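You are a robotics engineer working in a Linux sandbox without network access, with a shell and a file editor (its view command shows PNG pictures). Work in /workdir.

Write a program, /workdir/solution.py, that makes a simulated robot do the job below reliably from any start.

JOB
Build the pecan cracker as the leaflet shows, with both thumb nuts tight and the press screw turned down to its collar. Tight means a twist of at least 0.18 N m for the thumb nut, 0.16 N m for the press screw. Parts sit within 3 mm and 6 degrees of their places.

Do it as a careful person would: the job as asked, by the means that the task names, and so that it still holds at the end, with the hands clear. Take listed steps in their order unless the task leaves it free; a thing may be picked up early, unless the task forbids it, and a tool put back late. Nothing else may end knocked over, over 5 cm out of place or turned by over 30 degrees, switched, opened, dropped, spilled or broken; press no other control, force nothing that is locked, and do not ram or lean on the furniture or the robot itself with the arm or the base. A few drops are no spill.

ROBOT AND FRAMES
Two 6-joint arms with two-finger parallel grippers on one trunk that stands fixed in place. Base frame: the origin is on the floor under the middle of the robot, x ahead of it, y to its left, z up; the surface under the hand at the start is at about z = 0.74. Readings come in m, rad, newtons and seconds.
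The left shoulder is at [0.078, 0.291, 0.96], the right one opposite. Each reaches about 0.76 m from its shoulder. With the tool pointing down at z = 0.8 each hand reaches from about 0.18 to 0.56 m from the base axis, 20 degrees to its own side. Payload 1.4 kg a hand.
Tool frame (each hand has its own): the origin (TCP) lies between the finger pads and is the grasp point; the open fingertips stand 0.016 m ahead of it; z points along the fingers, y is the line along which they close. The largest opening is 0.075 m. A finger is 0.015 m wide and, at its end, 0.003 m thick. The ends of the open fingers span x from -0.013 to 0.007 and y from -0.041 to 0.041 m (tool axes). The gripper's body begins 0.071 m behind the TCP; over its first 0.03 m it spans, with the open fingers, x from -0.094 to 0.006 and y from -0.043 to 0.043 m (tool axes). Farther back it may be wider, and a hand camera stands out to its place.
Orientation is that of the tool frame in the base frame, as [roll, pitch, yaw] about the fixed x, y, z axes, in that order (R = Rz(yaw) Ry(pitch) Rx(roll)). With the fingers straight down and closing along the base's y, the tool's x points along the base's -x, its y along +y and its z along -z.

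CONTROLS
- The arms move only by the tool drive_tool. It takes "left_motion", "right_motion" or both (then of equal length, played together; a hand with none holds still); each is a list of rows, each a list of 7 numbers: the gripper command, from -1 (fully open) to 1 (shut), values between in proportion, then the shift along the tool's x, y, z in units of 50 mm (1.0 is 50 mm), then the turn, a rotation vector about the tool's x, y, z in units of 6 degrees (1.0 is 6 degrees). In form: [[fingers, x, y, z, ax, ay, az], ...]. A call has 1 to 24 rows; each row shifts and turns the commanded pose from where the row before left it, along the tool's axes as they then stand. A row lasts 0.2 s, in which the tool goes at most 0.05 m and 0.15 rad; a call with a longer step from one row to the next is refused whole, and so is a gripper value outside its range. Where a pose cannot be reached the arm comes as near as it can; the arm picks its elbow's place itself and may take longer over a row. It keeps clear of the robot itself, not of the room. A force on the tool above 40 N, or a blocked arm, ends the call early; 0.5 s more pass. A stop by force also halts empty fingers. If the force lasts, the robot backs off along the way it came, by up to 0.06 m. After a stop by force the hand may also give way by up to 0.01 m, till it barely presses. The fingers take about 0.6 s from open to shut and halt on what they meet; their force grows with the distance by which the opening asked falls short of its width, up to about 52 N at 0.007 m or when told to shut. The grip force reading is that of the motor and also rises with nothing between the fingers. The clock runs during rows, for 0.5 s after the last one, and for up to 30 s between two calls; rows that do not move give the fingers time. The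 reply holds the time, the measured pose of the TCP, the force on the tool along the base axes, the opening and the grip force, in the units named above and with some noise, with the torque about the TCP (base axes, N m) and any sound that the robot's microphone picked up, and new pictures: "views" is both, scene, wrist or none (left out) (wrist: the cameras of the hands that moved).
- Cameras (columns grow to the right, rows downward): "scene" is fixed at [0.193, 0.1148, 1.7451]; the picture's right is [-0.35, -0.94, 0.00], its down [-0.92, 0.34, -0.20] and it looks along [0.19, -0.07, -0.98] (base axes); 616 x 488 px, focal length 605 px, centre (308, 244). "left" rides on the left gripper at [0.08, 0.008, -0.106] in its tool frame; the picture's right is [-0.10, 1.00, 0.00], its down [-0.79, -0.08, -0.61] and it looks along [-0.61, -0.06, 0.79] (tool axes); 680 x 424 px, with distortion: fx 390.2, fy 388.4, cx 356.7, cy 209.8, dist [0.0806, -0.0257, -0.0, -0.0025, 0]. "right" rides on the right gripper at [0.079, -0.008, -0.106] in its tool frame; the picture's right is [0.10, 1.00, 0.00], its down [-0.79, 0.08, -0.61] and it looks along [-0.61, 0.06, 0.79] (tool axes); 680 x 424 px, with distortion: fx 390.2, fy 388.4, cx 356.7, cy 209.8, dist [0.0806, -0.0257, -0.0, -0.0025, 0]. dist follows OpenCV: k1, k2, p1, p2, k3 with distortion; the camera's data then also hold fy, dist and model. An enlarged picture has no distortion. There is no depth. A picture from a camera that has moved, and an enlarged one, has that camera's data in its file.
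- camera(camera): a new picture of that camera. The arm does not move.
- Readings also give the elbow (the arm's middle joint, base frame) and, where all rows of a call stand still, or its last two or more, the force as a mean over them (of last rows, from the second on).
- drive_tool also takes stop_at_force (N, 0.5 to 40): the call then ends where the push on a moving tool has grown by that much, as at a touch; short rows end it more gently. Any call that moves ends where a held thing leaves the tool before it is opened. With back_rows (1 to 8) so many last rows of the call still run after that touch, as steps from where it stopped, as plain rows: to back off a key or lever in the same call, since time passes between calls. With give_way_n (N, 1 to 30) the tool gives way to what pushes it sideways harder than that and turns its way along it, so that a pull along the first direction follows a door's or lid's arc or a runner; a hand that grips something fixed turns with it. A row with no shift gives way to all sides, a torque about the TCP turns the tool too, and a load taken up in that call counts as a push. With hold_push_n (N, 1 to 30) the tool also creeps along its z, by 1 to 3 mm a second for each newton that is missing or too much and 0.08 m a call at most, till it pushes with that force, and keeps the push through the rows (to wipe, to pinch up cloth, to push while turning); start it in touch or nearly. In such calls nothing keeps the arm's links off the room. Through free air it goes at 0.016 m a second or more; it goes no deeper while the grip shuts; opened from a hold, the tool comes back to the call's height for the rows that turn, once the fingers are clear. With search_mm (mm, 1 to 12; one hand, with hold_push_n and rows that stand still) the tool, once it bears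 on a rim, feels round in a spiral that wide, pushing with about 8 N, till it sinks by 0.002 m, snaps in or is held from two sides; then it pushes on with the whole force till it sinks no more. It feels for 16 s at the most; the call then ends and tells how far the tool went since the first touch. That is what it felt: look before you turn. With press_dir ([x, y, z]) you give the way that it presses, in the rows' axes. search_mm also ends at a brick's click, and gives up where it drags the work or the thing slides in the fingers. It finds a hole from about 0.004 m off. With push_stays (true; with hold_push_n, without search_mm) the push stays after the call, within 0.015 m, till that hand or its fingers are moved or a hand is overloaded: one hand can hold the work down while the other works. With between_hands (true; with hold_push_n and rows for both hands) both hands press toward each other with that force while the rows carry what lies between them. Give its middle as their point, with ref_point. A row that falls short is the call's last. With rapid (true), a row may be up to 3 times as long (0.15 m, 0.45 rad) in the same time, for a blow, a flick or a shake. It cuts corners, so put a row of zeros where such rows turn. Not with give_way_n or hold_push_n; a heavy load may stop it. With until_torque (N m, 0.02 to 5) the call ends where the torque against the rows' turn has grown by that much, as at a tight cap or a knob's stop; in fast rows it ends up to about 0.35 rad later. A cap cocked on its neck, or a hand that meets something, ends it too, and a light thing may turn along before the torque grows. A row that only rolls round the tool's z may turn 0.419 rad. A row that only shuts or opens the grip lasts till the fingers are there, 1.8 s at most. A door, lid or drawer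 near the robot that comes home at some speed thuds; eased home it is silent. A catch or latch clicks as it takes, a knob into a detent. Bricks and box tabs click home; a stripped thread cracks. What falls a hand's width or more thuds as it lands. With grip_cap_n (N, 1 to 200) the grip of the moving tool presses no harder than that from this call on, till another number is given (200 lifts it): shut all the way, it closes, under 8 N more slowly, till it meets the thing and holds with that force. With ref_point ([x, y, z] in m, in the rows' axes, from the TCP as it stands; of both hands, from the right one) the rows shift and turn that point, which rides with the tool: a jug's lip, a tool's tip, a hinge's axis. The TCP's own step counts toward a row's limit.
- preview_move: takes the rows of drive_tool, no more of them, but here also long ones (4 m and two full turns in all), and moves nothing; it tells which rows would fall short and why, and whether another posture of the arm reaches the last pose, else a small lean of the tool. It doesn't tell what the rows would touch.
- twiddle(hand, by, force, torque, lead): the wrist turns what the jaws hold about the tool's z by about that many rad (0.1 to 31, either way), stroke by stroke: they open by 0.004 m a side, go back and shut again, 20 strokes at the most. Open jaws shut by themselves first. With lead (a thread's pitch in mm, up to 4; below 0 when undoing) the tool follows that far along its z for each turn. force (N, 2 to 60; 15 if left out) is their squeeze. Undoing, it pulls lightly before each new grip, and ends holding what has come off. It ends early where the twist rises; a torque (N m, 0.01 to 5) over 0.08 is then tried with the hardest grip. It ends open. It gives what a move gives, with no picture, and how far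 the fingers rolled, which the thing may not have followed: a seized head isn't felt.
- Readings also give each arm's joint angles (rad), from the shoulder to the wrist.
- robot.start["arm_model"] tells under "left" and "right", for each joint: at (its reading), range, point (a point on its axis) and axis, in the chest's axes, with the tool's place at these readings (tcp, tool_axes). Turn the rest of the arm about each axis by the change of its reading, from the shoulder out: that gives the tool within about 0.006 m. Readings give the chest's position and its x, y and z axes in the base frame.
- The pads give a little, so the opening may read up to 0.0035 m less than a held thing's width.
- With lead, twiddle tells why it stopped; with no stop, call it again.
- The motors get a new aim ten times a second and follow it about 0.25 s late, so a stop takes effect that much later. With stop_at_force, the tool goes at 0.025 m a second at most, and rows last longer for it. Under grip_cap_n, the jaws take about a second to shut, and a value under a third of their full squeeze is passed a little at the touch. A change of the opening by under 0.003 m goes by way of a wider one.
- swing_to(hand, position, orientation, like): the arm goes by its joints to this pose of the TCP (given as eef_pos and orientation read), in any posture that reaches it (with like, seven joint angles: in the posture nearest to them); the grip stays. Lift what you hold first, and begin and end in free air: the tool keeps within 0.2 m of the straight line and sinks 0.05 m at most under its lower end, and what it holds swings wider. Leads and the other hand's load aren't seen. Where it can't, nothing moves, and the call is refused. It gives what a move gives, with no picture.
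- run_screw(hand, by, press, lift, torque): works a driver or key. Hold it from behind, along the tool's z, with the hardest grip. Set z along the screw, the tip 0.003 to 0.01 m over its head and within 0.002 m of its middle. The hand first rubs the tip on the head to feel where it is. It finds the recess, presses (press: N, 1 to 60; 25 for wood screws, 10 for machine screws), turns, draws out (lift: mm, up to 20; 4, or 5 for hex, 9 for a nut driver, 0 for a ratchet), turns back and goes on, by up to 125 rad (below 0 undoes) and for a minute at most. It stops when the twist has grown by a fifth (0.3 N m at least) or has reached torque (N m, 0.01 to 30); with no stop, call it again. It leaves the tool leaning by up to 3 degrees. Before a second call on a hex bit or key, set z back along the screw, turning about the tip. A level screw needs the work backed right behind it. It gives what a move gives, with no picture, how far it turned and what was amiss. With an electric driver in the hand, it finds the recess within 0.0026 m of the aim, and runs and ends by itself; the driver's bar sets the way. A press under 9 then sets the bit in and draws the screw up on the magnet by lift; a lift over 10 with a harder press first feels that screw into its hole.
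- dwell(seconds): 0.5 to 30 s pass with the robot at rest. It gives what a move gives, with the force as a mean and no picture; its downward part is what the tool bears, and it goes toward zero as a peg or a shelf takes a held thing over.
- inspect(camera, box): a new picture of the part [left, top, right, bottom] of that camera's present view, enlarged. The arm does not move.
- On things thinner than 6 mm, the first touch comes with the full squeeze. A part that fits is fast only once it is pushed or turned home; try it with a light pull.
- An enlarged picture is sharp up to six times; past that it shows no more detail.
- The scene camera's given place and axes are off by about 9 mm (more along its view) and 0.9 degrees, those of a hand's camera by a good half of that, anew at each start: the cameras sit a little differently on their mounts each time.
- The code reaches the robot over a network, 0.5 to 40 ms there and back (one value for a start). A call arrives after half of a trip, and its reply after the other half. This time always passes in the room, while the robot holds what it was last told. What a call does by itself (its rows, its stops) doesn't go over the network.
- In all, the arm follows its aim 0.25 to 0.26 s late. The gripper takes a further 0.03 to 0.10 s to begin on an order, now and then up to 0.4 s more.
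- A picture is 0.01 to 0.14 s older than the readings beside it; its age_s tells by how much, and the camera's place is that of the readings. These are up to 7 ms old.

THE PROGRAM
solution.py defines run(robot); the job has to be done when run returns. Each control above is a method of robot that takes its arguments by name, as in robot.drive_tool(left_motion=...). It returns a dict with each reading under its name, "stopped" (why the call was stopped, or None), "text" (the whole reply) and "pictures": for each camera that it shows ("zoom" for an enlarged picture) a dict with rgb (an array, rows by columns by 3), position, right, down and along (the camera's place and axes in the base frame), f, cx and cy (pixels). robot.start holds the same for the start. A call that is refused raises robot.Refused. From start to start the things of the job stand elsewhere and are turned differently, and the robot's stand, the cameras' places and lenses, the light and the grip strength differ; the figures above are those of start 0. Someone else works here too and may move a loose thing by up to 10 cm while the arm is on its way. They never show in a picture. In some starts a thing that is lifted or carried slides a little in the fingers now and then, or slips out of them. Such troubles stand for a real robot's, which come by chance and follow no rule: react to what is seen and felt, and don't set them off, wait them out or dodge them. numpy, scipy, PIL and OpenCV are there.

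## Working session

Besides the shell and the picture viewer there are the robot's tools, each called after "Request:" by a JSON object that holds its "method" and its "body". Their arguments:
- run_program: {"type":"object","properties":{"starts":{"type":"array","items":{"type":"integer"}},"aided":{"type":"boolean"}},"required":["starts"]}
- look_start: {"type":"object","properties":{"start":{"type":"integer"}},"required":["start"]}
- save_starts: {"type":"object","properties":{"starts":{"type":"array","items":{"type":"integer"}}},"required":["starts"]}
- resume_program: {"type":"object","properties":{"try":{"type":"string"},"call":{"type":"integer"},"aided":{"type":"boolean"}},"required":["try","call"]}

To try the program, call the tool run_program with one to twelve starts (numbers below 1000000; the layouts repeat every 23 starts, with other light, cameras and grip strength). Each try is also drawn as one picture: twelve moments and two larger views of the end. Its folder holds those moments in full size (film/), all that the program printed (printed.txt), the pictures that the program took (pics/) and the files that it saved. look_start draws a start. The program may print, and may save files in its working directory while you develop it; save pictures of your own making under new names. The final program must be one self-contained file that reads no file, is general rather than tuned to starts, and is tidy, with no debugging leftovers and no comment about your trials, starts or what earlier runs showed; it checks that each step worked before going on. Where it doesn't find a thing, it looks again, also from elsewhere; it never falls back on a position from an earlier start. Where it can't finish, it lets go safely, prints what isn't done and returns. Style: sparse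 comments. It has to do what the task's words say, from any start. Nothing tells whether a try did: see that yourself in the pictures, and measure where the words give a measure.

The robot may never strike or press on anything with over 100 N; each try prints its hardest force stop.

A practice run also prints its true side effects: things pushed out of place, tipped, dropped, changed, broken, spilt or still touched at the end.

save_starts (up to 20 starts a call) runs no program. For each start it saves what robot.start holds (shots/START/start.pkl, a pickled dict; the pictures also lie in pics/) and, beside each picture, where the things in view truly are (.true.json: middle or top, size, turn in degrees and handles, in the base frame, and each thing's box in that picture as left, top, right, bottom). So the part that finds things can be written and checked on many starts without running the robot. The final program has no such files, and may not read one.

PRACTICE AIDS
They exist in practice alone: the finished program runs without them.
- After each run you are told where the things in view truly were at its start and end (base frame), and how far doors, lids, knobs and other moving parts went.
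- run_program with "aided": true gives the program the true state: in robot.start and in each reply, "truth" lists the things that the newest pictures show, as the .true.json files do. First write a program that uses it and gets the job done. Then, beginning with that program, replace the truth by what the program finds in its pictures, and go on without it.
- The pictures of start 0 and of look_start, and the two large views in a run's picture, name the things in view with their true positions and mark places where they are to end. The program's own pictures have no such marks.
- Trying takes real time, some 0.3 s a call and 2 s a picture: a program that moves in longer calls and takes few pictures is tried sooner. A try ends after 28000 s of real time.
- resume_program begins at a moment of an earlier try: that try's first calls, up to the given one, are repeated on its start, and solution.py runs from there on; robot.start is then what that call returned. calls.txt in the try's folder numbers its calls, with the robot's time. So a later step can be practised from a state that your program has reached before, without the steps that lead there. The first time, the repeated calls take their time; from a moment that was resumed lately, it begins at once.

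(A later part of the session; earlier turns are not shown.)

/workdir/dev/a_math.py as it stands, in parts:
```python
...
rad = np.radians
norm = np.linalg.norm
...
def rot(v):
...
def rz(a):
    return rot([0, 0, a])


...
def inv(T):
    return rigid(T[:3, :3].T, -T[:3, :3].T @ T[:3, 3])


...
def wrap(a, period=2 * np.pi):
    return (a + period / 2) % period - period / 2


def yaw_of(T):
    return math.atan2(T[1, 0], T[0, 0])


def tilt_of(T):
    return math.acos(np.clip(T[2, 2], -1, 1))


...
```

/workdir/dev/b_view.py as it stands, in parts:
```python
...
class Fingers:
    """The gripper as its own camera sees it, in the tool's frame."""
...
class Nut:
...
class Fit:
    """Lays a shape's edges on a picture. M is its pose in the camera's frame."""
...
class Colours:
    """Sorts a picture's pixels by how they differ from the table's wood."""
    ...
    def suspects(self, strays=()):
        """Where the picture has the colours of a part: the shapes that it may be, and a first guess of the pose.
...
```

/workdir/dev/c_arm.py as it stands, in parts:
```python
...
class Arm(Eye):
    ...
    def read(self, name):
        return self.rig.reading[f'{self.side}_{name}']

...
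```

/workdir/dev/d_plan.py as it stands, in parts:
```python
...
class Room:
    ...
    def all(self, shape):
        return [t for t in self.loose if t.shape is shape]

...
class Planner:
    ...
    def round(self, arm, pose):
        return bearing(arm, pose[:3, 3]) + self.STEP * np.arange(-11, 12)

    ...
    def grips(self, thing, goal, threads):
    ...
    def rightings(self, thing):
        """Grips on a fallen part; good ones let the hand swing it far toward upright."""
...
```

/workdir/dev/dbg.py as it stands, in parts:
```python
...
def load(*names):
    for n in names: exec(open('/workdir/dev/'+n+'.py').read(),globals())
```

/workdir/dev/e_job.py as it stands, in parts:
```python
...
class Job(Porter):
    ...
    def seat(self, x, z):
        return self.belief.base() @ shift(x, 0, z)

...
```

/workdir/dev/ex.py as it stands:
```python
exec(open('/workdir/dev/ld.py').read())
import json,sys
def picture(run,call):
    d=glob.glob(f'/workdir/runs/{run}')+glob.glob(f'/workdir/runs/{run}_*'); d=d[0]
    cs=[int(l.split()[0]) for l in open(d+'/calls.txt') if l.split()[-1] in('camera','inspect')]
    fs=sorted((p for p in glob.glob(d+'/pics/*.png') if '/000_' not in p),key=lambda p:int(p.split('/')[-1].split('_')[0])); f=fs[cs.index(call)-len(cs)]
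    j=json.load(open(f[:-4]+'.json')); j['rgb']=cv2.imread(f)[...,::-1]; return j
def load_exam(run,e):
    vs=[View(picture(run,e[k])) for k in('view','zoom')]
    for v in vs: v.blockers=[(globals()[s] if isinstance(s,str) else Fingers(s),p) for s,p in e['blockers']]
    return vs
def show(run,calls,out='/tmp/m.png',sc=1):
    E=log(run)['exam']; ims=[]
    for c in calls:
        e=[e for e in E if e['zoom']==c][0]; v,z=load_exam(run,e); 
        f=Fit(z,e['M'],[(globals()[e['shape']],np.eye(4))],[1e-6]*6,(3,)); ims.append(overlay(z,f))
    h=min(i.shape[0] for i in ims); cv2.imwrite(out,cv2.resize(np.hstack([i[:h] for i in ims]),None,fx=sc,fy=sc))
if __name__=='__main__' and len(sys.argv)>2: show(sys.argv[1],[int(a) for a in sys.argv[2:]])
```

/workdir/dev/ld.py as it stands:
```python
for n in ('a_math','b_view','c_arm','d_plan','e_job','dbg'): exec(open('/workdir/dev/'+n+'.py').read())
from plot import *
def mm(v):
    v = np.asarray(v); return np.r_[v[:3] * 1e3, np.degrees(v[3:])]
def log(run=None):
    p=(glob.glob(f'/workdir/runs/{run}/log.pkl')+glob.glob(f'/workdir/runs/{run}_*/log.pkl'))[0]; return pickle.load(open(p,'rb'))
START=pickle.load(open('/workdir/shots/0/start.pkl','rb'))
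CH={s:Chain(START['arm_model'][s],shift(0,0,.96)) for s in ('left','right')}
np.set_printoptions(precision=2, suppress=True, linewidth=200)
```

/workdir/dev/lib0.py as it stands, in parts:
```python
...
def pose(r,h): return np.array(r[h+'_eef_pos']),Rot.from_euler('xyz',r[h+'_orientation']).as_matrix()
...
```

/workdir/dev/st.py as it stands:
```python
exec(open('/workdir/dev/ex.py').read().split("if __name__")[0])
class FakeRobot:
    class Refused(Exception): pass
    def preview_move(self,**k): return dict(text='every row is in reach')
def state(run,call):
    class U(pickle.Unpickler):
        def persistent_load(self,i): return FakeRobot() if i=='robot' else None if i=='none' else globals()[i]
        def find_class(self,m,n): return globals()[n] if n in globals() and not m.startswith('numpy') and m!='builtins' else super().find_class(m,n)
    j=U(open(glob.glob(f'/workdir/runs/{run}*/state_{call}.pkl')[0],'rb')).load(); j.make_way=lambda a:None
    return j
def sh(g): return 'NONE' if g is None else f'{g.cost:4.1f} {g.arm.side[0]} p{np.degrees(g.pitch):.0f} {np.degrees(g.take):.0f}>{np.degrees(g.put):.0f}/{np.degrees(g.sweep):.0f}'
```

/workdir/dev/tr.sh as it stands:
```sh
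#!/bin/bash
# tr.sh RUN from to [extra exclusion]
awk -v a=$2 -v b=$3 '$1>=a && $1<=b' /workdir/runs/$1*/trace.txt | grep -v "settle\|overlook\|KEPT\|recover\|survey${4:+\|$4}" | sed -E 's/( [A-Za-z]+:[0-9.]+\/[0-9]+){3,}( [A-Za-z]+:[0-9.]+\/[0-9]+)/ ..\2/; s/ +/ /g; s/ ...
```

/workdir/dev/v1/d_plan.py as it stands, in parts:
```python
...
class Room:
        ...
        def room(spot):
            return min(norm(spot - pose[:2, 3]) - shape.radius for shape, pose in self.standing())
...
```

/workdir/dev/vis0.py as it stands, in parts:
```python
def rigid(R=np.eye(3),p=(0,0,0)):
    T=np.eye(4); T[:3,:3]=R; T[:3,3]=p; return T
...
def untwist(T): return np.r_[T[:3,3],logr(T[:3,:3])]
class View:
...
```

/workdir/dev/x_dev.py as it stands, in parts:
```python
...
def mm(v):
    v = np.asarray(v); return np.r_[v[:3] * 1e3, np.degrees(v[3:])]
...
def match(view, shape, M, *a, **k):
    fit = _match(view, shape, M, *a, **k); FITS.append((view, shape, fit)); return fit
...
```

```bash
cd /workdir/dev; sed -E 's/ +/ /g' ../runs/041_start15/trace.txt | cut -c1-175; echo; ./tr.sh 041_start14 0 60 'sight'; ./tr.sh 041_start14 160 200 'sight'; ls ../runs/041_start14
```

```text
 2 mount Cup 0
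 4 survey scene
 6 exam scene Bridge:0.87/226 Bridge:0.94/226 OK [323.01 374.45 733.39] d [ 7.54 -8.88 -6.61 0.2 0.48 -0.83] | cracker bridge err [ 5.11 -10.59 -6.61] tilt 0 yaw 1.6
 7 exam scene Cup:0.53/120 Nut:0.86/243 Nut:0.81/242 OK [352.51 -54.38 739.27] d [ 0.7 -2.76 -0.73 -0.02 -0.01 4.34] | thumb nut err [14.5 -3.38 -0.23] tilt 0 yaw 3.3
 8 exam scene Screw:0.58/178 Screw:0.19/184 NO [244.78 131.03 739.81] d [ 1.69 1.28 -0.19 -0. 0.01 17.6 ] | thumb nut err [-88.21 -70.97 29.31] tilt 0 yaw 22.6
 9 survey left
 11 exam left Base:0.39/222 Base:0.32/222 NO [405.37 14.44 741.17] d [ 3.38 6.9 1.17 -0.27 0.19 3.45] | cracker base err [-33.45 40.72 1.67] tilt 0 yaw 6.9
 12 exam left Cup:0.52/69 Nut:0.68/142 Nut:0.69/158 OK [308.66 217.2 739.22] d [-2.06 0.82 -0.78 0.03 0.02 -0.68] | thumb nut err [-24.34 15.19 -0.28] tilt 0 yaw 4.3
 13 exam left Cup:0.54/120 Nut:0.53/207 Cup:0.45/120 NO [389.69 205.4 734.69] d [ 0.76 -1.06 -5.31 -0.1 -0.09 0. ] | anvil cup err [-26.33 16.42 -5.31] tilt 0 yaw 0.0
 14 exam left Nut:0.49/242 Nut:0.45/241 NO [313.95 -33.02 733.65] d [ 1.26 -8.02 -6.35 0.06 0.07 5.84] | thumb nut err [-24.04 17.98 -5.85] tilt 0 yaw 4.8
 15 survey left
 17 exam left Bridge:0.36/174 Bridge:0.35/176 NO [266.05 411.04 741.24] d [12.54 -3.52 1.24 0.02 0. 0.08] | cracker bridge err [-51.95 26.04 1.24] tilt 0 yaw -2.1
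 17 exam left Base nothing 0.20 [392.62 -14.17 740. ]
 18 exam left Cup:0.32/94 Nut:0.39/243 Nut:0.41/242 NO [312.63 -37.26 729.23] d [ 5.21 -12.79 -10.77 0.1 0.05 5.43] | thumb nut err [-25.36 13.73 -10.27] tilt 0 yaw 4.4
 19 exam left Cup:0.62/111 Nut:0.43/207 Cup:0.39/112 NO [384.52 202.74 738.86] d [-0.74 -1.89 -1.14 -0.03 -0.05 -0. ] | anvil cup err [-31.49 13.75 -1.14] tilt 0 yaw 0.0
 20 survey left
 22 exam left Base:0.24/177 Base:0.22/178 NO [423.24 28.81 739.7 ] d [-3.32 -8.21 -0.3 -0. -0.01 -0.53] | cracker base err [-15.76 54.82 0.2 ] tilt 0 yaw -3.5
 23 survey left
 24 exam left Bridge nothing 0.18 [442.3 50.89 740. ]
 25 exam left Bridge:0.71/164 Bridge:0.72/168 OK [296.43 411.16 741.84] d [-7.45 4.77 1.84 0.09 -0.01 -2.04] | cracker bridge err [-21.57 26.15 1.84] tilt 0 yaw -3.3
 26 exam left Cup:0.59/120 Nut:0.50/210 Cup:0.40/120 NO [389.73 209.99 740.1 ] d [-1.81 -0.76 0.1 -0.01 -0.05 0. ] | anvil cup err [-26.28 20.99 0.1 ] tilt 0 yaw -0.0
 27 survey left
 29 exam left Base:0.38/213 Base:0.33/212 NO [417.9 16.02 737.72] d [-1.89 2.12 -2.28 0.19 -0.01 -0.77] | cracker base err [-21.11 41.83 -1.78] tilt 0 yaw -0.3
 30 exam left Cup:0.49/120 Nut:0.51/207 Nut:0.59/206 OK [322.02 -23.65 737.07] d [-1.29 -4. -2.93 0.05 0.03 6.39] | thumb nut err [-15.97 27.34 -2.43] tilt 0 yaw 5.4
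 31 survey left
 33 survey left
 35 survey left
 38 survey right
 40 exam right Bridge:0.35/223 Bridge:0.27/216 NO [418.1 27.47 741.64] d [10.89 23.85 1.64 0.04 -0.02 6.28] | cracker base err [-20.91 53.46 -44.36] tilt 0 yaw 4.1
 41 exam right Cup:0.64/120 Nut:0.94/206 Nut:0.66/208 OK [339.83 -39.54 747.99] d [-1.1 -6.2 7.99 0.13 -0.08 7.53] | thumb nut err [ 1.82 11.44 8.49] tilt 0 yaw 6.5
 42 exam right Cup:0.81/120 Nut:0.66/241 Cup:0.75/120 OK [402.6 221.46 748.15] d [ -3.23 -15.98 8.15 0.05 -0.18 0. ] | anvil cup err [-13.44 32.45 8.15] tilt 0 yaw 0.0
 43 exam right Screw:0.85/153 Screw:0.65/152 OK [ 491.62 -224.65 752.07] d [-10.73 -5.45 12.07 0.4 -0.09 9.88] | press screw err [10.58 19.09 12.57] tilt 0 yaw 3.9
 44 survey right
 46 exam right Cup:0.58/120 Nut:0.86/206 Nut:0.63/208 OK [339.08 -29.91 749.61] d [-4.92 -7.59 9.61 0.07 -0.09 7.31] | thumb nut err [ 1.07 21.08 10.11] tilt 0 yaw 6.3
 47 survey right
 49 exam right Base:0.26/200 Base:0.20/203 NO [418.34 -31.56 739.15] d [-3.99 -6.94 -0.85 0.01 0.01 -5.56] | cracker base err [-20.65 -5.57 -0.35] tilt 0 yaw 0.2
 50 exam right Cup:0.73/120 Nut:0.63/243 Cup:0.49/120 NO [413.24 246.48 741.66] d [ 1.37 -4.38 1.66 0.03 -0.02 -0. ] | anvil cup err [-2.76 57.48 1.66] tilt 0 yaw 0.0
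 51 survey right
 53 exam right Base:0.22/232 Base:0.16/245 NO [441.67 -49.85 738.9 ] d [-20.36 -10.63 -1.1 -0.02 -0.01 2.9 ] | cracker base err [ 2.66 -23.84 -0.6 ] tilt 0 yaw -14.7
 54 survey right
 56 exam right Base:0.44/222 Base:0.38/219 NO [444.28 -3.44 741.32] d [-0.58 -4.94 1.32 0.09 -0.22 -1.83] | cracker base err [ 5.06 22.47 1.82] tilt 0 yaw 2.8
 57 exam right Nut:0.96/243 Nut:0.68/242 OK [319.93 223.24 747.92] d [ 1.37 -8.8 7.92 0.14 -0.15 3.52] | thumb nut err [-13.09 21.22 8.42] tilt 0 yaw -6.5
 58 exam right Screw:0.41/172 Screw:0.22/183 NO [ 745.57 -197.06 739.68] d [ 5.07 18.56 -0.32 0.01 0.02 37.65] | square dish err [-9.41 7.94 23.18] tilt 0 yaw -22.4
 59 exam right Screw:0.43/169 Screw:0.18/179 NO [ 721.36 -134.14 739.82] d [-15.34 -10.1 -0.18 -0.02 0.01 38.49] | whole pecan err [ 3.36 44.88 22.32] tilt 91 yaw 12.5
 60 survey right
 62 survey right
 64 exam right Screw:1.00/43 Screw:0.91/46 OK [ 491.83 -244.08 744.14] d [-11.89 -3.81 4.14 -0.01 -0.01 70.43] | press screw err [10.83 -0.08 4.64] tilt 0 yaw 4.4
 65 survey right
 67 exam right Screw:0.64/28 Screw:0.38/40 NO [ 151.98 -454.56 739.82] d [-9.83 2.49 -0.18 0.01 0. 58.33] | press screw err [-329.02 -210.57 0.32] tilt 0 yaw -7.7
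 67 TROUBLE the base was not found
 67 ABORTED
 67 END 76.4 cpu 8.68069171

 2 mount Cup 0
 7 exam scene Bridge:0.86/229 Bridge:0.98/229 OK [451.24 87.83 737.17] d [ 2.44 2.46 -2.83 0.01 0.16 -0.17] | cracker bridge err [-10.73 3.83 -2.83] tilt 0 yaw -0.8
 8 exam scene Base:0.89/316 Base:0.87/315 OK [ 273.28 -107.29 738.99] d [-0.33 1.19 -1.01 0.35 0.36 0.02] | cracker base err [-12.35 4.35 -0.51] tilt 0 yaw -0.5
 10 exam scene Cup:0.60/120 Nut:0.95/208 Nut:0.85/210 OK [493.14 -1.88 735.32] d [ 6.73 -7.91 -4.68 0.01 -0.08 5.44] | thumb nut err [-4.87 -6.88 -4.18] tilt 0 yaw 1.4
 11 exam scene Cup:0.62/120 Nut:0.92/210 Nut:0.81/211 OK [ 503.14 -324.26 735.5 ] d [ 9.42 -9.73 -4.5 -0.02 -0.06 7.67] | thumb nut err [-6.87 -6.25 -4. ] tilt 0 yaw 1.7
 12 exam scene Cup:0.65/120 Nut:0.76/213 Cup:0.82/120 OK [259.58 91.59 735.63] d [ 8.67 -10.65 -4.37 0.01 -0.1 0. ] | anvil cup err [-3.44 -4.42 -4.37] tilt 0 yaw -0.0
 13 exam scene Screw:1.00/101 Screw:0.97/101 OK [334.92 16.93 745.59] d [ 2.49 -10.05 5.59 -0.02 0.03 22.89] | press screw err [-6.06 -7.05 6.09] tilt 0 yaw -0.1
 13 calibrate right
 22 exam right Cup:0.99/83 Cup:0.96/98 OK [278.54 96.42 736.12] d [ 0.02 3.45 -3.97 -0.1 0.07 -0. ] | anvil cup err [15.56 0.44 -3.88] tilt 0 yaw -0.0
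 23 exam right Nut:0.88/242 Nut:0.71/241 OK [ 525.41 -322.03 738.95] d [ 2.3 -2.19 -1.15 -0.17 0.03 7.97] | thumb nut err [15.41 -4. -0.55] tilt 0 yaw 2.0
 26 exam right Bridge:0.29/195 Bridge:0.21/198 NO [423.07 69.73 738.34] d [-14.73 3.88 -1.65 -0. 0. 3.89] | cracker bridge err [-38.92 -14.27 -1.66] tilt 0 yaw 10.4
 27 exam right Screw:0.96/172 Screw:0.98/171 OK [354.8 16.75 742.3 ] d [ -2.77 -11.73 2.32 -0.09 0.11 83.28] | press screw err [13.82 -7.17 2.8 ] tilt 0 yaw 0.3
 30 exam right Bridge:0.94/145 Bridge:0.95/146 OK [476.96 82.78 737.3 ] d [12.02 8.06 -2.78 -0.11 -0.02 -0.28] | cracker bridge err [14.96 -1.19 -2.7 ] tilt 0 yaw -0.6
 31 exam right Nut:0.86/103 Nut:0.84/124 OK [512.08 0.87 739.53] d [ 5.22 2.75 -0.55 -0.01 -0.03 5.39] | thumb nut err [14.08 -4.13 0.03] tilt 0 yaw 1.4
 31 exam right Cup nothing 0.05 [277.55 3.64 740.08]
 33 exam right Cup nothing 0.02 [272.68 4.38 739.65]
 35 fingers True 8 [-2.58 -1.31 -9.22 0.47 -0.16 0.13] [-0.12 0.34 0.1 -3.08 0.46 -2.99]
 35 calibrate left
 45 exam left Cup nothing 0.04 [ 279.05 -321.57 739.14]
 53 fingers True 8 [ 0.57 2.8 -6.08 0.63 0.11 0.1 ] [-0.49 0.37 -0.28 -0.86 0.85 -2.66]
 53 fetch Cup T[ 297. -111. 758.]
 53 confirm right Cup[278.56 96.44 736.12] 1.591
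 60 exam right Cup:0.78/120 Nut:0.50/208 Cup:0.98/120 OK [271.07 100.21 735.67] d [-7.49 3.77 -0.45 -0.2 -0.07 0. ] | anvil cup err [ 8.06 4.25 -4.33] tilt 0 yaw 0.0
 163 exam left Bridge:0.86/199 Bridge:0.86/200 OK [ 296.01 -107.58 861.6 ] d [-0.05 0. -0.04 0.07 0.06 -0.05] | cracker bridge err [12.08 1.21 -0.4 ] tilt 1 yaw 0.5
 170 sink [ -1.2 0.95 110.23 1.01 0.98] h-109  F [-1.6, 3.8, -1.3] T [0.04, 0.03, 0.02] w 28.3/51.2
 171 trace 12 True [ -2.29 -0.08 103.63 -0.54 0.31] h-109  F [3.3, -1.4, 13.8] T [0.19, 0.09, -0.07] w 28.3/50.8
 173 STOPPED drive_tool stopped in row 4 (left hand): it sank and bears again, or is held from two sides; the commanded pose is now the measured one
 174 feel_way_in [-1.01 -3.15 90.73 -0.75 0.86] h-109  F [-1.3, 0.4, -0.5] T [-0.15, -0.16, 0.01] w 28.3/50.7
 174 let_go left
 177 check_seat left Bridge[ 0. 0. 90.5]
 182 exam left Bridge:0.91/181 Bridge:0.96/181 OK [ 298.3 -111.49 830.77] d [ 0.17 -0.77 0.27 0.18 0.15 -0.27] | cracker bridge err [12.33 1.48 -0.23] tilt 0 yaw 0.4
 182 inspect model [ 0. 0. 90.5] seen [ 0.46 -0.64 90.77 0.1 0.21 -0.27]
 182 mount Nut -0.060
 182 fetch Nut T[243. -87. 853.]
 182 confirm left Nut[507.7 10.63 737.58] -0.923
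 187 exam left Nut:0.86/208 Nut:0.96/208 OK [507.26 11.09 737.21] d [-0.44 0.46 -0.37 0.1 0. 0.2 ] | thumb nut err [ 9.26 6.07 -2.29] tilt 0 yaw 2.3
 187 exam left Nut nothing 0.15 [ 359.98 -294.55 740. ]
 189 plan Grip(4.1 left p21 take-53 put25 sw180)
 189 pick Nut[507.26 11.07 737.21] Grip(4.1 left p21 take-53 put25 sw180)
 194 exam left Nut:0.80/205 Nut:0.92/206 OK [506.87 9.59 736.42] d [-0.39 -1.48 -0.79 -0. -0.05 15.15] | thumb nut err [ 8.87 4.59 -3.08] tilt 0 yaw 2.5
 197 exam left Nut:0.88/242 Nut:0.85/242 OK [507.09 8.02 735.39] d [ 0.23 -1.57 -1.02 -0.04 0.08 -0.13] | thumb nut err [ 9.11 3.03 -4.11] tilt 0 yaw 2.3
 199 shut 200 0.0264 50.9
 200 insert Grip(4.1 left p21 take-53 put25 sw180) -0.060
calls.txt
film
film.png
log.pkl
pics
printed.txt
solution.py
state_107.pkl
state_125.pkl
state_150.pkl
state_182.pkl
state_200.pkl
state_227.pkl
state_53.pkl
state_77.pkl
trace.txt
```

```bash
cd /workdir/dev; cat > t51.py <<'E'
exec(open('/workdir/dev/st.py').read())
j=state('041_start14',182)
for t in j.room.all(Nut):
    for z in (.738,.737,.736,.734):
        t.pose[2,3]=z; print(t.pose[:3,3]*1e3,j.belief.table,len(j.planner.grips(t,j.seat(-.06,Nut.REST),True)),len(j.planner.rightings(t)))
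E
python3 t51.py
cat > t52.py <<'E'
exec(open('/workdir/dev/ex.py').read().split("if __name__")[0])
import time
data=[]
L=log('041_start15')['log']
for i,e in enumerate(L):
    if e['name']=='camera' and e['kw']['camera']!='scene':
        a=e['arms'][e['kw']['camera']]; v=View(picture('041_start15',i+1)); v.blockers=[(Fingers(.075),inv(a['cam'])@a['pose'])]
        data.append((f'15/{i+1}',v,a['cam'],(.439,-.026,84)))
for s in range(16):
    S=pickle.load(open(f'/workdir/shots/{s}/start.pkl','rb'))
    tr=[t for c in('scene','left','right') for t in (lambda d:d if isinstance(d,list) else d['things'])(json.load(open(f'/workdir/shots/{s}/pics/000_{c}.true.json'))) if t['name']=='cracker base']
    for side in('left','right'):
        v=View(S['pictures'][side]); T=rigid(Rotation.from_euler('xyz',S[side+'_orientation']).as_matrix(),S[side+'_eef_pos'])
        v.blockers=[(Fingers(.075),inv(v.stated)@T)]; data.append((f's{s}{side[0]}',v,v.stated,(*tr[0]['centre'][:2],tr[0]['yaw']) if tr else (0,0,0)))
if __name__=='__main__':
  for name,v,cam,tr in data:
    for shapes,g in Colours(v,cam,.74).suspects():
        if shapes[0] in(Base,Bridge):
            t=time.process_time()
            fs=[match(v,Base,inv(cam)@g@rigid(rz(a)),[.01]*3+[.05]*3,(14,10,6,4,3,2,2),sp) for sp in(.02,.06) for a in(0,-.08,.08,-.2,.2)]
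            print(name,shapes[0].__name__,np.round((g[:2,3]-tr[:2])*1e3),f'{np.degrees(wrap(yaw_of(g)-rad(tr[2]),np.pi)):.0f}',' '.join(f'{f.score:.2f}/{f.seen}' for f in fs))
E
python3 t52.py
```

```text
[ 525.41 -322.    738.  ] 0.7399978387272341 384 171
[ 525.41 -322.    737.  ] 0.7399978387272341 0 0
[ 525.41 -322.    736.  ] 0.7399978387272341 0 0
[ 525.41 -322.    734.  ] 0.7399978387272341 0 0
[507.7   10.63 738.  ] 0.7399978387272341 520 167
[507.7   10.63 737.  ] 0.7399978387272341 0 0
[507.7   10.63 736.  ] 0.7399978387272341 0 0
[507.7   10.63 734.  ] 0.7399978387272341 0 0
15/10 Base [-37.  34.] 3 0.47/236 0.53/216 0.47/236 0.50/203 0.38/247 0.48/236 0.53/215 0.47/236 0.49/202 0.38/248
15/16 Bridge [-185.  441.] 70 0.20/213 0.12/224 0.18/203 0.08/224 0.13/207 0.22/164 0.23/164 0.20/162 0.15/181 0.13/155
15/16 Base [-46.  12.] -1 0.28/131 0.16/115 0.17/126 0.14/118 0.24/139 0.41/115 0.42/109 0.46/119 0.27/99 0.25/150
15/21 Base [-12.  63.] -3 0.21/213 0.31/185 0.22/214 0.14/231 0.23/188 0.50/169 0.47/173 0.54/166 0.18/232 0.28/186
15/24 Bridge [ 3. 77.] 30 0.11/235 0.11/223 0.15/239 0.12/193 0.11/274 0.09/285 0.10/286 0.29/189 0.11/287 0.11/286
15/24 Bridge [-135.  432.] 71 0.19/199 0.21/199 0.21/197 0.17/187 0.08/209 0.26/161 0.23/171 0.22/162 0.17/168 0.11/259
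15/28 Base [-19.  40.] 1 0.51/209 0.77/212 0.31/207 0.40/219 0.24/284 0.38/211 0.79/212 0.34/208 0.37/219 0.21/282
15/36 Bridge [-122.  399.] 66 0.20/237 0.09/263 0.12/240 0.09/255 0.10/244 0.25/190 0.18/200 0.22/207 0.15/161 0.07/228
15/39 Bridge [-31.  30.] -2 0.19/219 0.19/209 0.17/230 0.26/181 0.15/262 0.14/273 0.12/297 0.23/259 0.11/306 0.12/264
15/48 Base [-17.   1.] 6 0.21/214 0.23/211 0.23/197 0.29/198 0.17/180 0.22/225 0.70/141 0.24/205 0.26/205 0.23/218
15/52 Base [ 23. -13.] -18 0.18/203 0.22/214 0.25/202 0.25/224 0.15/221 0.39/196 0.39/200 0.45/191 0.40/213 0.45/163
15/55 Base [ 6. 27.] 4 0.91/204 0.91/204 0.41/228 0.38/289 0.41/210 0.91/204 0.91/204 0.51/220 0.39/289 0.40/211
15/55 Bridge [-189.  460.] 81 0.40/128 0.41/128 0.40/123 0.38/129 0.24/122 0.31/158 0.32/154 0.33/153 0.32/164 0.35/147
s0l Bridge [-32. 259.] 29 0.22/211 0.23/197 0.18/206 0.19/201 0.14/197 0.20/232 0.21/232 0.22/181 0.16/202 0.11/183
s0l Base [12. 22.] -0 0.81/212 0.81/212 0.81/212 0.22/213 0.31/210 0.81/212 0.81/212 0.81/212 0.50/220 0.81/212
s0r Bridge [ -9. -64.] -69 0.11/287 0.18/232 0.12/268 0.14/223 0.15/255 0.14/291 0.19/232 0.12/292 0.13/263 0.13/262
s1l Bridge [-48. 239.] 42 0.18/294 0.21/294 0.19/289 0.14/293 0.14/287 0.17/270 0.18/302 0.17/269 0.13/278 0.19/254
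s1l Base [ 18. -25.] 1 0.80/171 0.43/159 0.77/136 0.46/214 0.71/102 0.80/171 0.54/162 0.78/136 0.47/214 0.69/100
s1r Base [1. 3.] -0 0.88/241 0.48/223 0.90/240 0.44/235 0.49/221 0.88/241 0.48/223 0.90/240 0.44/235 0.49/221
s2l Bridge [-139.  167.] -11 0.08/213 0.19/322 0.11/252 0.05/292 0.08/303 0.08/214 0.18/234 0.16/318 0.10/207 0.08/310
s2l Base [-3. 32.] -19 0.19/235 0.30/250 0.17/220 0.28/247 0.54/152 0.19/206 0.28/250 0.24/217 0.29/245 0.53/153
s2r Base [-52.  15.] 41 0.18/284 0.16/258 0.19/270 0.23/229 0.19/215 0.29/274 0.31/291 0.32/211 0.30/284 0.36/224
s3l Base [ 5. 14.] 1 0.85/276 0.84/276 0.84/276 0.32/297 0.38/260 0.84/276 0.85/276 0.84/276 0.32/297 0.41/228
s3l Bridge [ 57. 192.] -88 0.26/217 0.26/218 0.19/225 0.13/285 0.15/200 0.27/216 0.28/218 0.16/261 0.14/287 0.19/279
s3r Base [-7.  4.] 2 0.89/303 0.90/303 0.89/303 0.37/304 0.41/302 0.90/303 0.90/303 0.89/303 0.37/304 0.38/303
s3r Bridge [ 53. 183.] -88 0.23/296 0.18/262 0.18/303 0.26/229 0.18/258 0.24/296 0.20/262 0.19/302 0.18/226 0.15/295
s4l Bridge [-89. 275.] -49 0.22/209 0.22/203 0.23/207 0.11/210 0.10/233 0.18/214 0.19/215 0.23/209 0.18/195 0.11/202
s4l Bridge [-40. -74.] 88 0.24/245 0.20/244 0.22/249 0.18/216 0.25/227 0.25/279 0.22/282 0.27/283 0.29/227 0.25/264
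s4l Bridge [43. 39.] -61 0.20/231 0.16/295 0.27/228 0.15/293 0.21/235 0.28/225 0.20/210 0.19/242 0.27/251 0.35/189
s4r Base [-3. -2.] 2 0.88/230 0.87/230 0.88/230 0.37/258 0.47/201 0.88/230 0.87/230 0.47/209 0.37/258 0.47/201
s5l Bridge [-49. 270.] 83 0.18/234 0.18/233 0.19/261 0.11/226 0.08/274 0.18/234 0.15/319 0.18/233 0.09/208 0.12/233
s5l Base [-7. 25.] 1 0.83/237 0.82/237 0.83/236 0.31/223 0.36/253 0.83/237 0.83/237 0.83/236 0.25/222 0.33/252
s5r Base [3. 8.] 1 0.91/287 0.91/287 0.91/287 0.38/289 0.33/286 0.91/287 0.92/287 0.91/287 0.38/289 0.33/286
s6l Bridge [-90. 236.] 42 0.19/270 0.20/240 0.16/272 0.12/240 0.11/231 0.18/269 0.19/253 0.15/228 0.12/283 0.14/231
s6l Base [5. 7.] 1 0.76/203 0.37/203 0.77/203 0.38/205 0.70/205 0.75/203 0.37/203 0.77/203 0.37/204 0.69/204
s6r Bridge [  5. -46.] -44 0.18/184 0.19/227 0.14/298 0.20/243 0.26/185 0.34/131 0.22/237 0.13/235 0.17/237 0.16/231
s6r Bridge [-46. 238.] 39 0.14/189 0.18/187 0.13/189 0.16/176 0.12/176 0.14/189 0.12/190 0.12/195 0.13/198 0.11/185
s7l Base [ 7. -3.] 1 0.83/189 0.83/189 0.49/235 0.50/210 0.45/229 0.83/189 0.83/189 0.53/234 0.19/273 0.45/229
s7l Base [280.  10.] -41 0.28/218 0.29/265 0.30/198 0.22/185 0.19/196 0.22/184 0.27/202 0.26/188 0.27/201 0.27/196
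s8l Bridge [ -5. 257.] 55 0.17/224 0.24/315 0.18/190 0.15/278 0.13/298 0.24/312 0.19/262 0.23/313 0.12/264 0.15/313
s8l Bridge [-15. -32.] -4 0.25/245 0.20/251 0.25/260 0.27/160 0.20/262 0.22/241 0.20/251 0.22/269 0.17/272 0.20/262
s8r Base [ 48. -17.] 86 0.32/196 0.28/201 0.24/257 0.27/264 0.18/231 0.23/253 0.35/201 0.24/257 0.25/273 0.18/267
s8r Bridge [ 54. 321.] 52 0.24/142 0.30/138 0.26/160 0.28/118 0.25/162 0.33/141 0.30/141 0.27/159 0.27/118 0.28/158
s9l Bridge [-134.  174.] -18 0.34/205 0.29/207 0.29/177 0.10/265 0.13/181 0.29/187 0.24/233 0.42/127 0.28/141 0.11/303
s9l Base [-22.  17.] -6 0.84/186 0.84/186 0.82/186 0.44/178 0.29/195 0.83/186 0.84/186 0.82/186 0.53/174 0.28/197
s9r Base [11. -6.] -5 0.80/215 0.82/214 0.83/231 0.38/231 0.32/225 0.80/215 0.82/214 0.83/230 0.35/233 0.82/232
s9r Base [190. -86.] 66 0.18/154 0.23/162 0.25/137 0.19/192 0.13/247 0.18/153 0.21/161 0.24/138 0.19/192 0.12/243
s10l Bridge [-56. 193.] 75 0.27/275 0.22/276 0.19/271 0.15/281 0.09/234 0.26/276 0.21/276 0.20/261 0.17/277 0.17/213
s10l Bridge [-58. -19.] -27 0.21/250 0.28/186 0.12/305 0.20/213 0.12/255 0.21/250 0.23/198 0.20/203 0.19/227 0.24/148
s10r Bridge [-32. 185.] 72 0.27/81 0.18/168 0.18/117 0.18/203 0.19/153 0.25/252 0.23/260 0.16/291 0.07/201 0.14/181
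s10r Base [ 25. -21.] -2 0.79/135 0.79/135 0.78/135 0.28/153 0.41/148 0.79/135 0.80/135 0.78/135 0.29/153 0.40/149
s11r Base [   6. -364.] 88 0.16/194 0.10/194 0.12/196 0.04/201 0.07/199 0.25/205 0.24/204 0.24/205 0.10/198 0.12/206
s11r Base [-7.  2.] 0 0.84/216 0.84/216 0.85/216 0.40/251 0.25/224 0.84/216 0.84/216 0.85/216 0.40/250 0.22/224
s12l Bridge [-11. 321.] -74 0.04/193 0.04/195 0.11/260 0.10/279 0.04/272 0.03/168 0.04/168 0.14/246 0.11/276 0.08/221
s12l Base [-0. 19.] -1 0.88/192 0.86/191 0.87/192 0.44/188 0.42/189 0.88/192 0.85/191 0.87/192 0.44/188 0.43/190
s12r Base [-11.  12.] 2 0.82/247 0.83/247 0.82/247 0.34/262 0.43/237 0.82/247 0.83/247 0.82/247 0.38/261 0.43/237
s13l Base [ 33. -22.] 1 0.35/252 0.32/246 0.54/260 0.31/254 0.37/251 0.35/252 0.33/245 0.52/260 0.45/213 0.36/250
s14l Base [20.  3.] 3 0.93/273 0.93/272 0.93/273 0.44/279 0.40/261 0.93/273 0.93/273 0.93/273 0.43/279 0.40/261
s14l Bridge [165. 206.] 36 0.24/312 0.23/310 0.21/307 0.15/308 0.21/281 0.26/301 0.25/302 0.21/297 0.19/306 0.13/291
s14r Base [ 21. -18.] -3 0.87/187 0.88/187 0.86/187 0.42/206 0.49/174 0.86/187 0.87/187 0.86/187 0.40/210 0.47/174
s14r Bridge [142. 163.] 33 0.21/192 0.23/193 0.18/188 0.19/191 0.13/142 0.18/180 0.14/237 0.13/234 0.13/232 0.13/199
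s15l Base [-32.  32.] -1 0.35/248 0.33/239 0.33/270 0.25/250 0.28/271 0.40/252 0.33/239 0.35/270 0.27/250 0.28/272
```

```bash
cd /workdir/dev; cat > t53.py <<'E'
exec(open('/workdir/dev/t52.py').read().rsplit("if __name__",1)[0])
turns=sorted(itertools.product((0,-.07,.07),repeat=3),key=norm)
for name,v,cam,tr in data:
    for shapes,g in Colours(v,cam,.74).suspects():
        if shapes[0] in(Base,Bridge):
            t=time.process_time()
            fs=[match(v,Base,inv(rigid(rot(e)@cam[:3,:3],cam[:3,3]))@g,[.01]*3+[.05]*3,(14,10,6,4,3,2,2),.075) for e in turns]
            dt=time.process_time()-t
            b=max(fs,key=Fit.evidence); good=[mm(untwist(inv(b.M)@f.M)) for f in fs]
            near=[np.abs(d[:3]).max()<2 and np.abs(d[3:]).max()<.8 for d in good]
            T=cam@b.M
            if norm(g[:2,3]-tr[:2])<.1: print(name,shapes[0].__name__,f'{dt:.1f}s best {b.score:.2f}/{b.seen} first {near.index(True)} n {sum(near)} tilt {np.degrees(tilt_of(T)):.1f} wrong', sorted([f'{f.score:.2f}/{f.seen}' for f,n in zip(fs,near) if not n])[-2:])
            elif b.score>.42: print('   false',name,f'{b.score:.2f}/{b.seen}')
E
python3 t53.py
```

```text
15/10 Base 1.1s best 0.81/217 first 12 n 2 tilt 5.1 wrong ['0.65/224', '0.67/223']
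15/16 Base 1.1s best 0.58/128 first 19 n 1 tilt 5.1 wrong ['0.50/116', '0.56/110']
15/21 Base 1.2s best 0.79/163 first 3 n 4 tilt 4.5 wrong ['0.66/164', '0.67/164']
15/24 Bridge 2.4s best 0.28/145 first 8 n 1 tilt 3.5 wrong ['0.27/147', '0.28/219']
15/28 Base 1.1s best 0.81/212 first 5 n 6 tilt 5.0 wrong ['0.40/211', '0.40/211']
15/39 Bridge 1.1s best 0.22/259 first 3 n 1 tilt 3.6 wrong ['0.21/265', '0.21/266']
15/48 Base 1.2s best 0.81/156 first 5 n 2 tilt 5.2 wrong ['0.49/145', '0.72/141']
15/52 Base 2.4s best 0.46/191 first 1 n 1 tilt 2.2 wrong ['0.44/193', '0.44/194']
15/55 Base 1.1s best 0.86/242 first 0 n 10 tilt 2.7 wrong ['0.89/205', '0.89/205']
   false 15/55 0.43/156
s0l Base 1.2s best 0.82/212 first 0 n 18 tilt 1.3 wrong ['0.61/213', '0.62/211']
s0r Bridge 1.7s best 0.19/232 first 2 n 1 tilt 1.7 wrong ['0.16/277', '0.20/246']
s1l Base 1.0s best 0.79/174 first 0 n 7 tilt 3.7 wrong ['0.79/169', '0.80/166']
s1r Base 2.4s best 0.90/240 first 0 n 15 tilt 0.2 wrong ['0.56/218', '0.59/219']
s2l Base 1.2s best 0.31/205 first 14 n 1 tilt 3.4 wrong ['0.28/247', '0.31/233']
s2r Base 2.7s best 0.34/238 first 7 n 1 tilt 4.0 wrong ['0.29/292', '0.31/272']
s3l Base 3.1s best 0.85/276 first 0 n 17 tilt 2.3 wrong ['0.42/288', '0.43/293']
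s3r Base 3.2s best 0.90/303 first 0 n 26 tilt 0.8 wrong ['0.38/302']
   false s3r 0.46/180
s4l Bridge 1.6s best 0.27/94 first 24 n 1 tilt 5.3 wrong ['0.30/274', '0.32/275']
s4l Bridge 1.2s best 0.40/175 first 1 n 1 tilt 2.4 wrong ['0.39/181', '0.40/177']
s4r Base 1.3s best 0.88/230 first 0 n 10 tilt 1.4 wrong ['0.85/231', '0.85/231']
s5l Base 2.9s best 0.84/240 first 0 n 13 tilt 3.0 wrong ['0.43/214', '0.65/233']
s5r Base 3.2s best 0.92/287 first 0 n 20 tilt 0.9 wrong ['0.39/288', '0.40/287']
s6l Base 1.2s best 0.80/203 first 3 n 2 tilt 2.2 wrong ['0.77/203', '0.79/203']
s6r Bridge 1.1s best 0.35/133 first 6 n 1 tilt 3.6 wrong ['0.29/143', '0.29/160']
   false s6r 0.68/22
s7l Base 1.3s best 0.83/189 first 0 n 16 tilt 2.2 wrong ['0.75/185', '0.80/187']
s8l Bridge 1.2s best 0.27/266 first 21 n 1 tilt 5.1 wrong ['0.25/263', '0.27/270']
s8r Base 1.1s best 0.31/229 first 26 n 1 tilt 6.2 wrong ['0.31/259', '0.31/262']
   false s8r 0.43/35
   false s9l 0.42/128
s9l Base 1.6s best 0.85/186 first 0 n 18 tilt 0.9 wrong ['0.76/177', '0.81/186']
s9r Base 3.1s best 0.83/231 first 0 n 12 tilt 1.3 wrong ['0.55/215', '0.55/215']
s10l Bridge 3.4s best 0.23/197 first 2 n 1 tilt 0.7 wrong ['0.24/209', '0.27/247']
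   false s10r 0.44/102
s10r Base 1.4s best 0.79/135 first 0 n 5 tilt 0.1 wrong ['0.57/134', '0.57/134']
s11r Base 1.7s best 0.85/216 first 0 n 13 tilt 2.2 wrong ['0.42/221', '0.57/222']
s12l Base 3.5s best 0.88/192 first 0 n 14 tilt 1.4 wrong ['0.66/195', '0.67/194']
s12r Base 3.4s best 0.83/245 first 0 n 14 tilt 0.6 wrong ['0.57/237', '0.58/237']
s13l Base 1.6s best 0.85/254 first 4 n 10 tilt 3.7 wrong ['0.52/243', '0.55/252']
s14l Base 2.1s best 0.94/273 first 0 n 19 tilt 0.8 wrong ['0.53/268', '0.57/274']
s14r Base 3.8s best 0.87/187 first 0 n 18 tilt 3.0 wrong ['0.47/190', '0.65/184']
   false s14r 0.51/61
s15l Base 3.6s best 0.80/272 first 5 n 8 tilt 5.6 wrong ['0.46/259', '0.46/270']
```

```bash
cd /workdir/dev; ./tr.sh 041_start14 105 162; grep -h "sight" ../runs/03[0278]*/trace.txt | awk '$1<56{split($4,a,"/"); if($3!="scene")print a[1]}' | sort -n | awk '{v[NR]=$1} END{print NR,v[1],v[5],v[10],v[int(NR/10)],v[int(NR/2)]}'; grep -h "TROUBLE" ../runs/03[0278]*/trace.txt | sed -E 's/^ *[0-9]+ +//; s/row [0-9]+//' | cut -c1-100| sort | uniq -c | sort -rn
```

```text
 106 sight right 0.89/271 True s0.0 [-0.18 0.64 0.09 0.23 0.1 0.03] 
 107 exam right Cup:0.78/120 Cup:0.92/98 OK [ 298.2 -110.53 754.61] d [ 0.18 0.43 -3.21 -0.25 0.04 0. ] | anvil cup err [12.21 2.53 -3.39] tilt 0 yaw 0.0
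 107 inspect model [ 0. 0. 18.] seen [-0.01 0.47 14.79 -0.25 -0.07 0. ]
 107 mount Bridge 0
 107 fetch Bridge T[ 298. -111. 830.]
 107 confirm left Bridge[476.96 82.81 737.3 ] -1.178
 113 exam left Bridge:1.00/220 Bridge:0.97/220 OK [471.08 89.05 736.46] d [-5.88 6.24 -0.84 0.11 0.03 0.9 ] | cracker bridge err [ 9.08 5.02 -3.54] tilt 0 yaw 0.3
 113 exam left Nut nothing 0.00 [350.28 95.22 739.82]
 114 exam left Nut:0.80/206 Nut:0.90/206 OK [507.7 10.65 737.58] d [ 0.21 -2.88 -2.24 0.12 0.01 6.13] | thumb nut err [ 9.7 5.63 -1.92] tilt 0 yaw 2.1
 116 plan Grip(2.1 left p21 take-67 put-101 sw0)
 116 pick Bridge[471.08 89.02 736.46] Grip(2.1 left p21 take-67 put-101 sw0)
 122 exam left Bridge:0.38/206 Bridge:0.35/207 NO [477.61 67.74 734.93] d [ 6.52 -21.28 -1.53 0.01 0.04 -0.21] | cracker bridge err [-36.39 -3.27 -5.07] tilt 0 yaw 1.0
 122 TROUBLE the bridge is not where it was
 125 mount Bridge 0
 125 fetch Bridge T[ 298. -111. 830.]
 129 exam scene .. Bridge:0.98/229 OK [524.26 75.15 737.13] ax [0. 0. 1.] 40 | cracker bridge err [10.28 4.17 -2.87] tilt 0 yaw 0.9
 129 confirm left Bridge[524.28 75.17 737.13] -1.324
 134 exam left .. Bridge:0.97/220 OK [524.07 78.98 735.15] ax [ 0. -0. 1.] 40 | cracker bridge err [10.08 7.95 -4.85] tilt 0 yaw 0.9
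 134 exam left Nut nothing 0.40 [688.41 146.22 739.82]
 136 plan Grip(2.4 left p21 take-75 put-109 sw0)
 136 pick Bridge[524.08 78.95 735.15] Grip(2.4 left p21 take-75 put-109 sw0)
 141 exam left Bridge:0.98/216 Bridge:0.98/216 OK [522.19 76.51 735.26] d [-1.89 -2.44 0.11 0.22 0.1 -0.05] | cracker bridge err [ 8.21 5.46 -4.74] tilt 0 yaw 0.8
 145 exam left Bridge:0.96/210 Bridge:0.96/210 OK [522.05 76.17 735.4 ] d [-0.15 -0.29 0.13 0.17 0.14 0.04] | cracker bridge err [ 8.08 5.14 -4.6 ] tilt 0 yaw 0.9
 149 shut 200 0.0283 51.0
 150 insert Grip(2.4 left p21 take-75 put-109 sw0) 0
 154 sight left 0.94/115 True s0.0 [-0.05 -0.79 0.3 0.01 -0.01 -0.13] | cracker base err [12.05 0.98 0.28] tilt 0 yaw 0.7
 156 exam left Bridge:0.88/199 Bridge:0.90/200 OK [311.58 -71.63 876.54] d [-0.11 -0.46 0.33 0.78 -0.15 -0.31] | cracker bridge err [11.87 0.88 -0.74] tilt 12 yaw 0.5
 160 sight left 0.95/137 True s0.0 [ 0.02 0.1 0.01 -0.13 0.03 0.25] | cracker base err [12.08 1.04 0.3 ] tilt 0 yaw 0.7
240 0.41 0.77 0.81 0.83 0.89
     14 TROUBLE the bridge is out of reach
      8 TROUBLE the way is out of reach of the left arm
      6 TROUBLE the right arm was stopped in  (right hand): the held thing left the tool; the commanded pose
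      6 TROUBLE the base is not where it was
      5 TROUBLE the thumb nut is not where it was
      5 TROUBLE the anvil cup is not where it was
      4 TROUBLE the bridge is not where it was
      3 TROUBLE the left arm was stopped in  (left hand): the held thing left the tool; the commanded pose i
      2 TROUBLE the thread of the thumb nut has not taken
      1 TROUBLE the thumb nut is out of reach
      1 TROUBLE the bridge is not between the fingers
```

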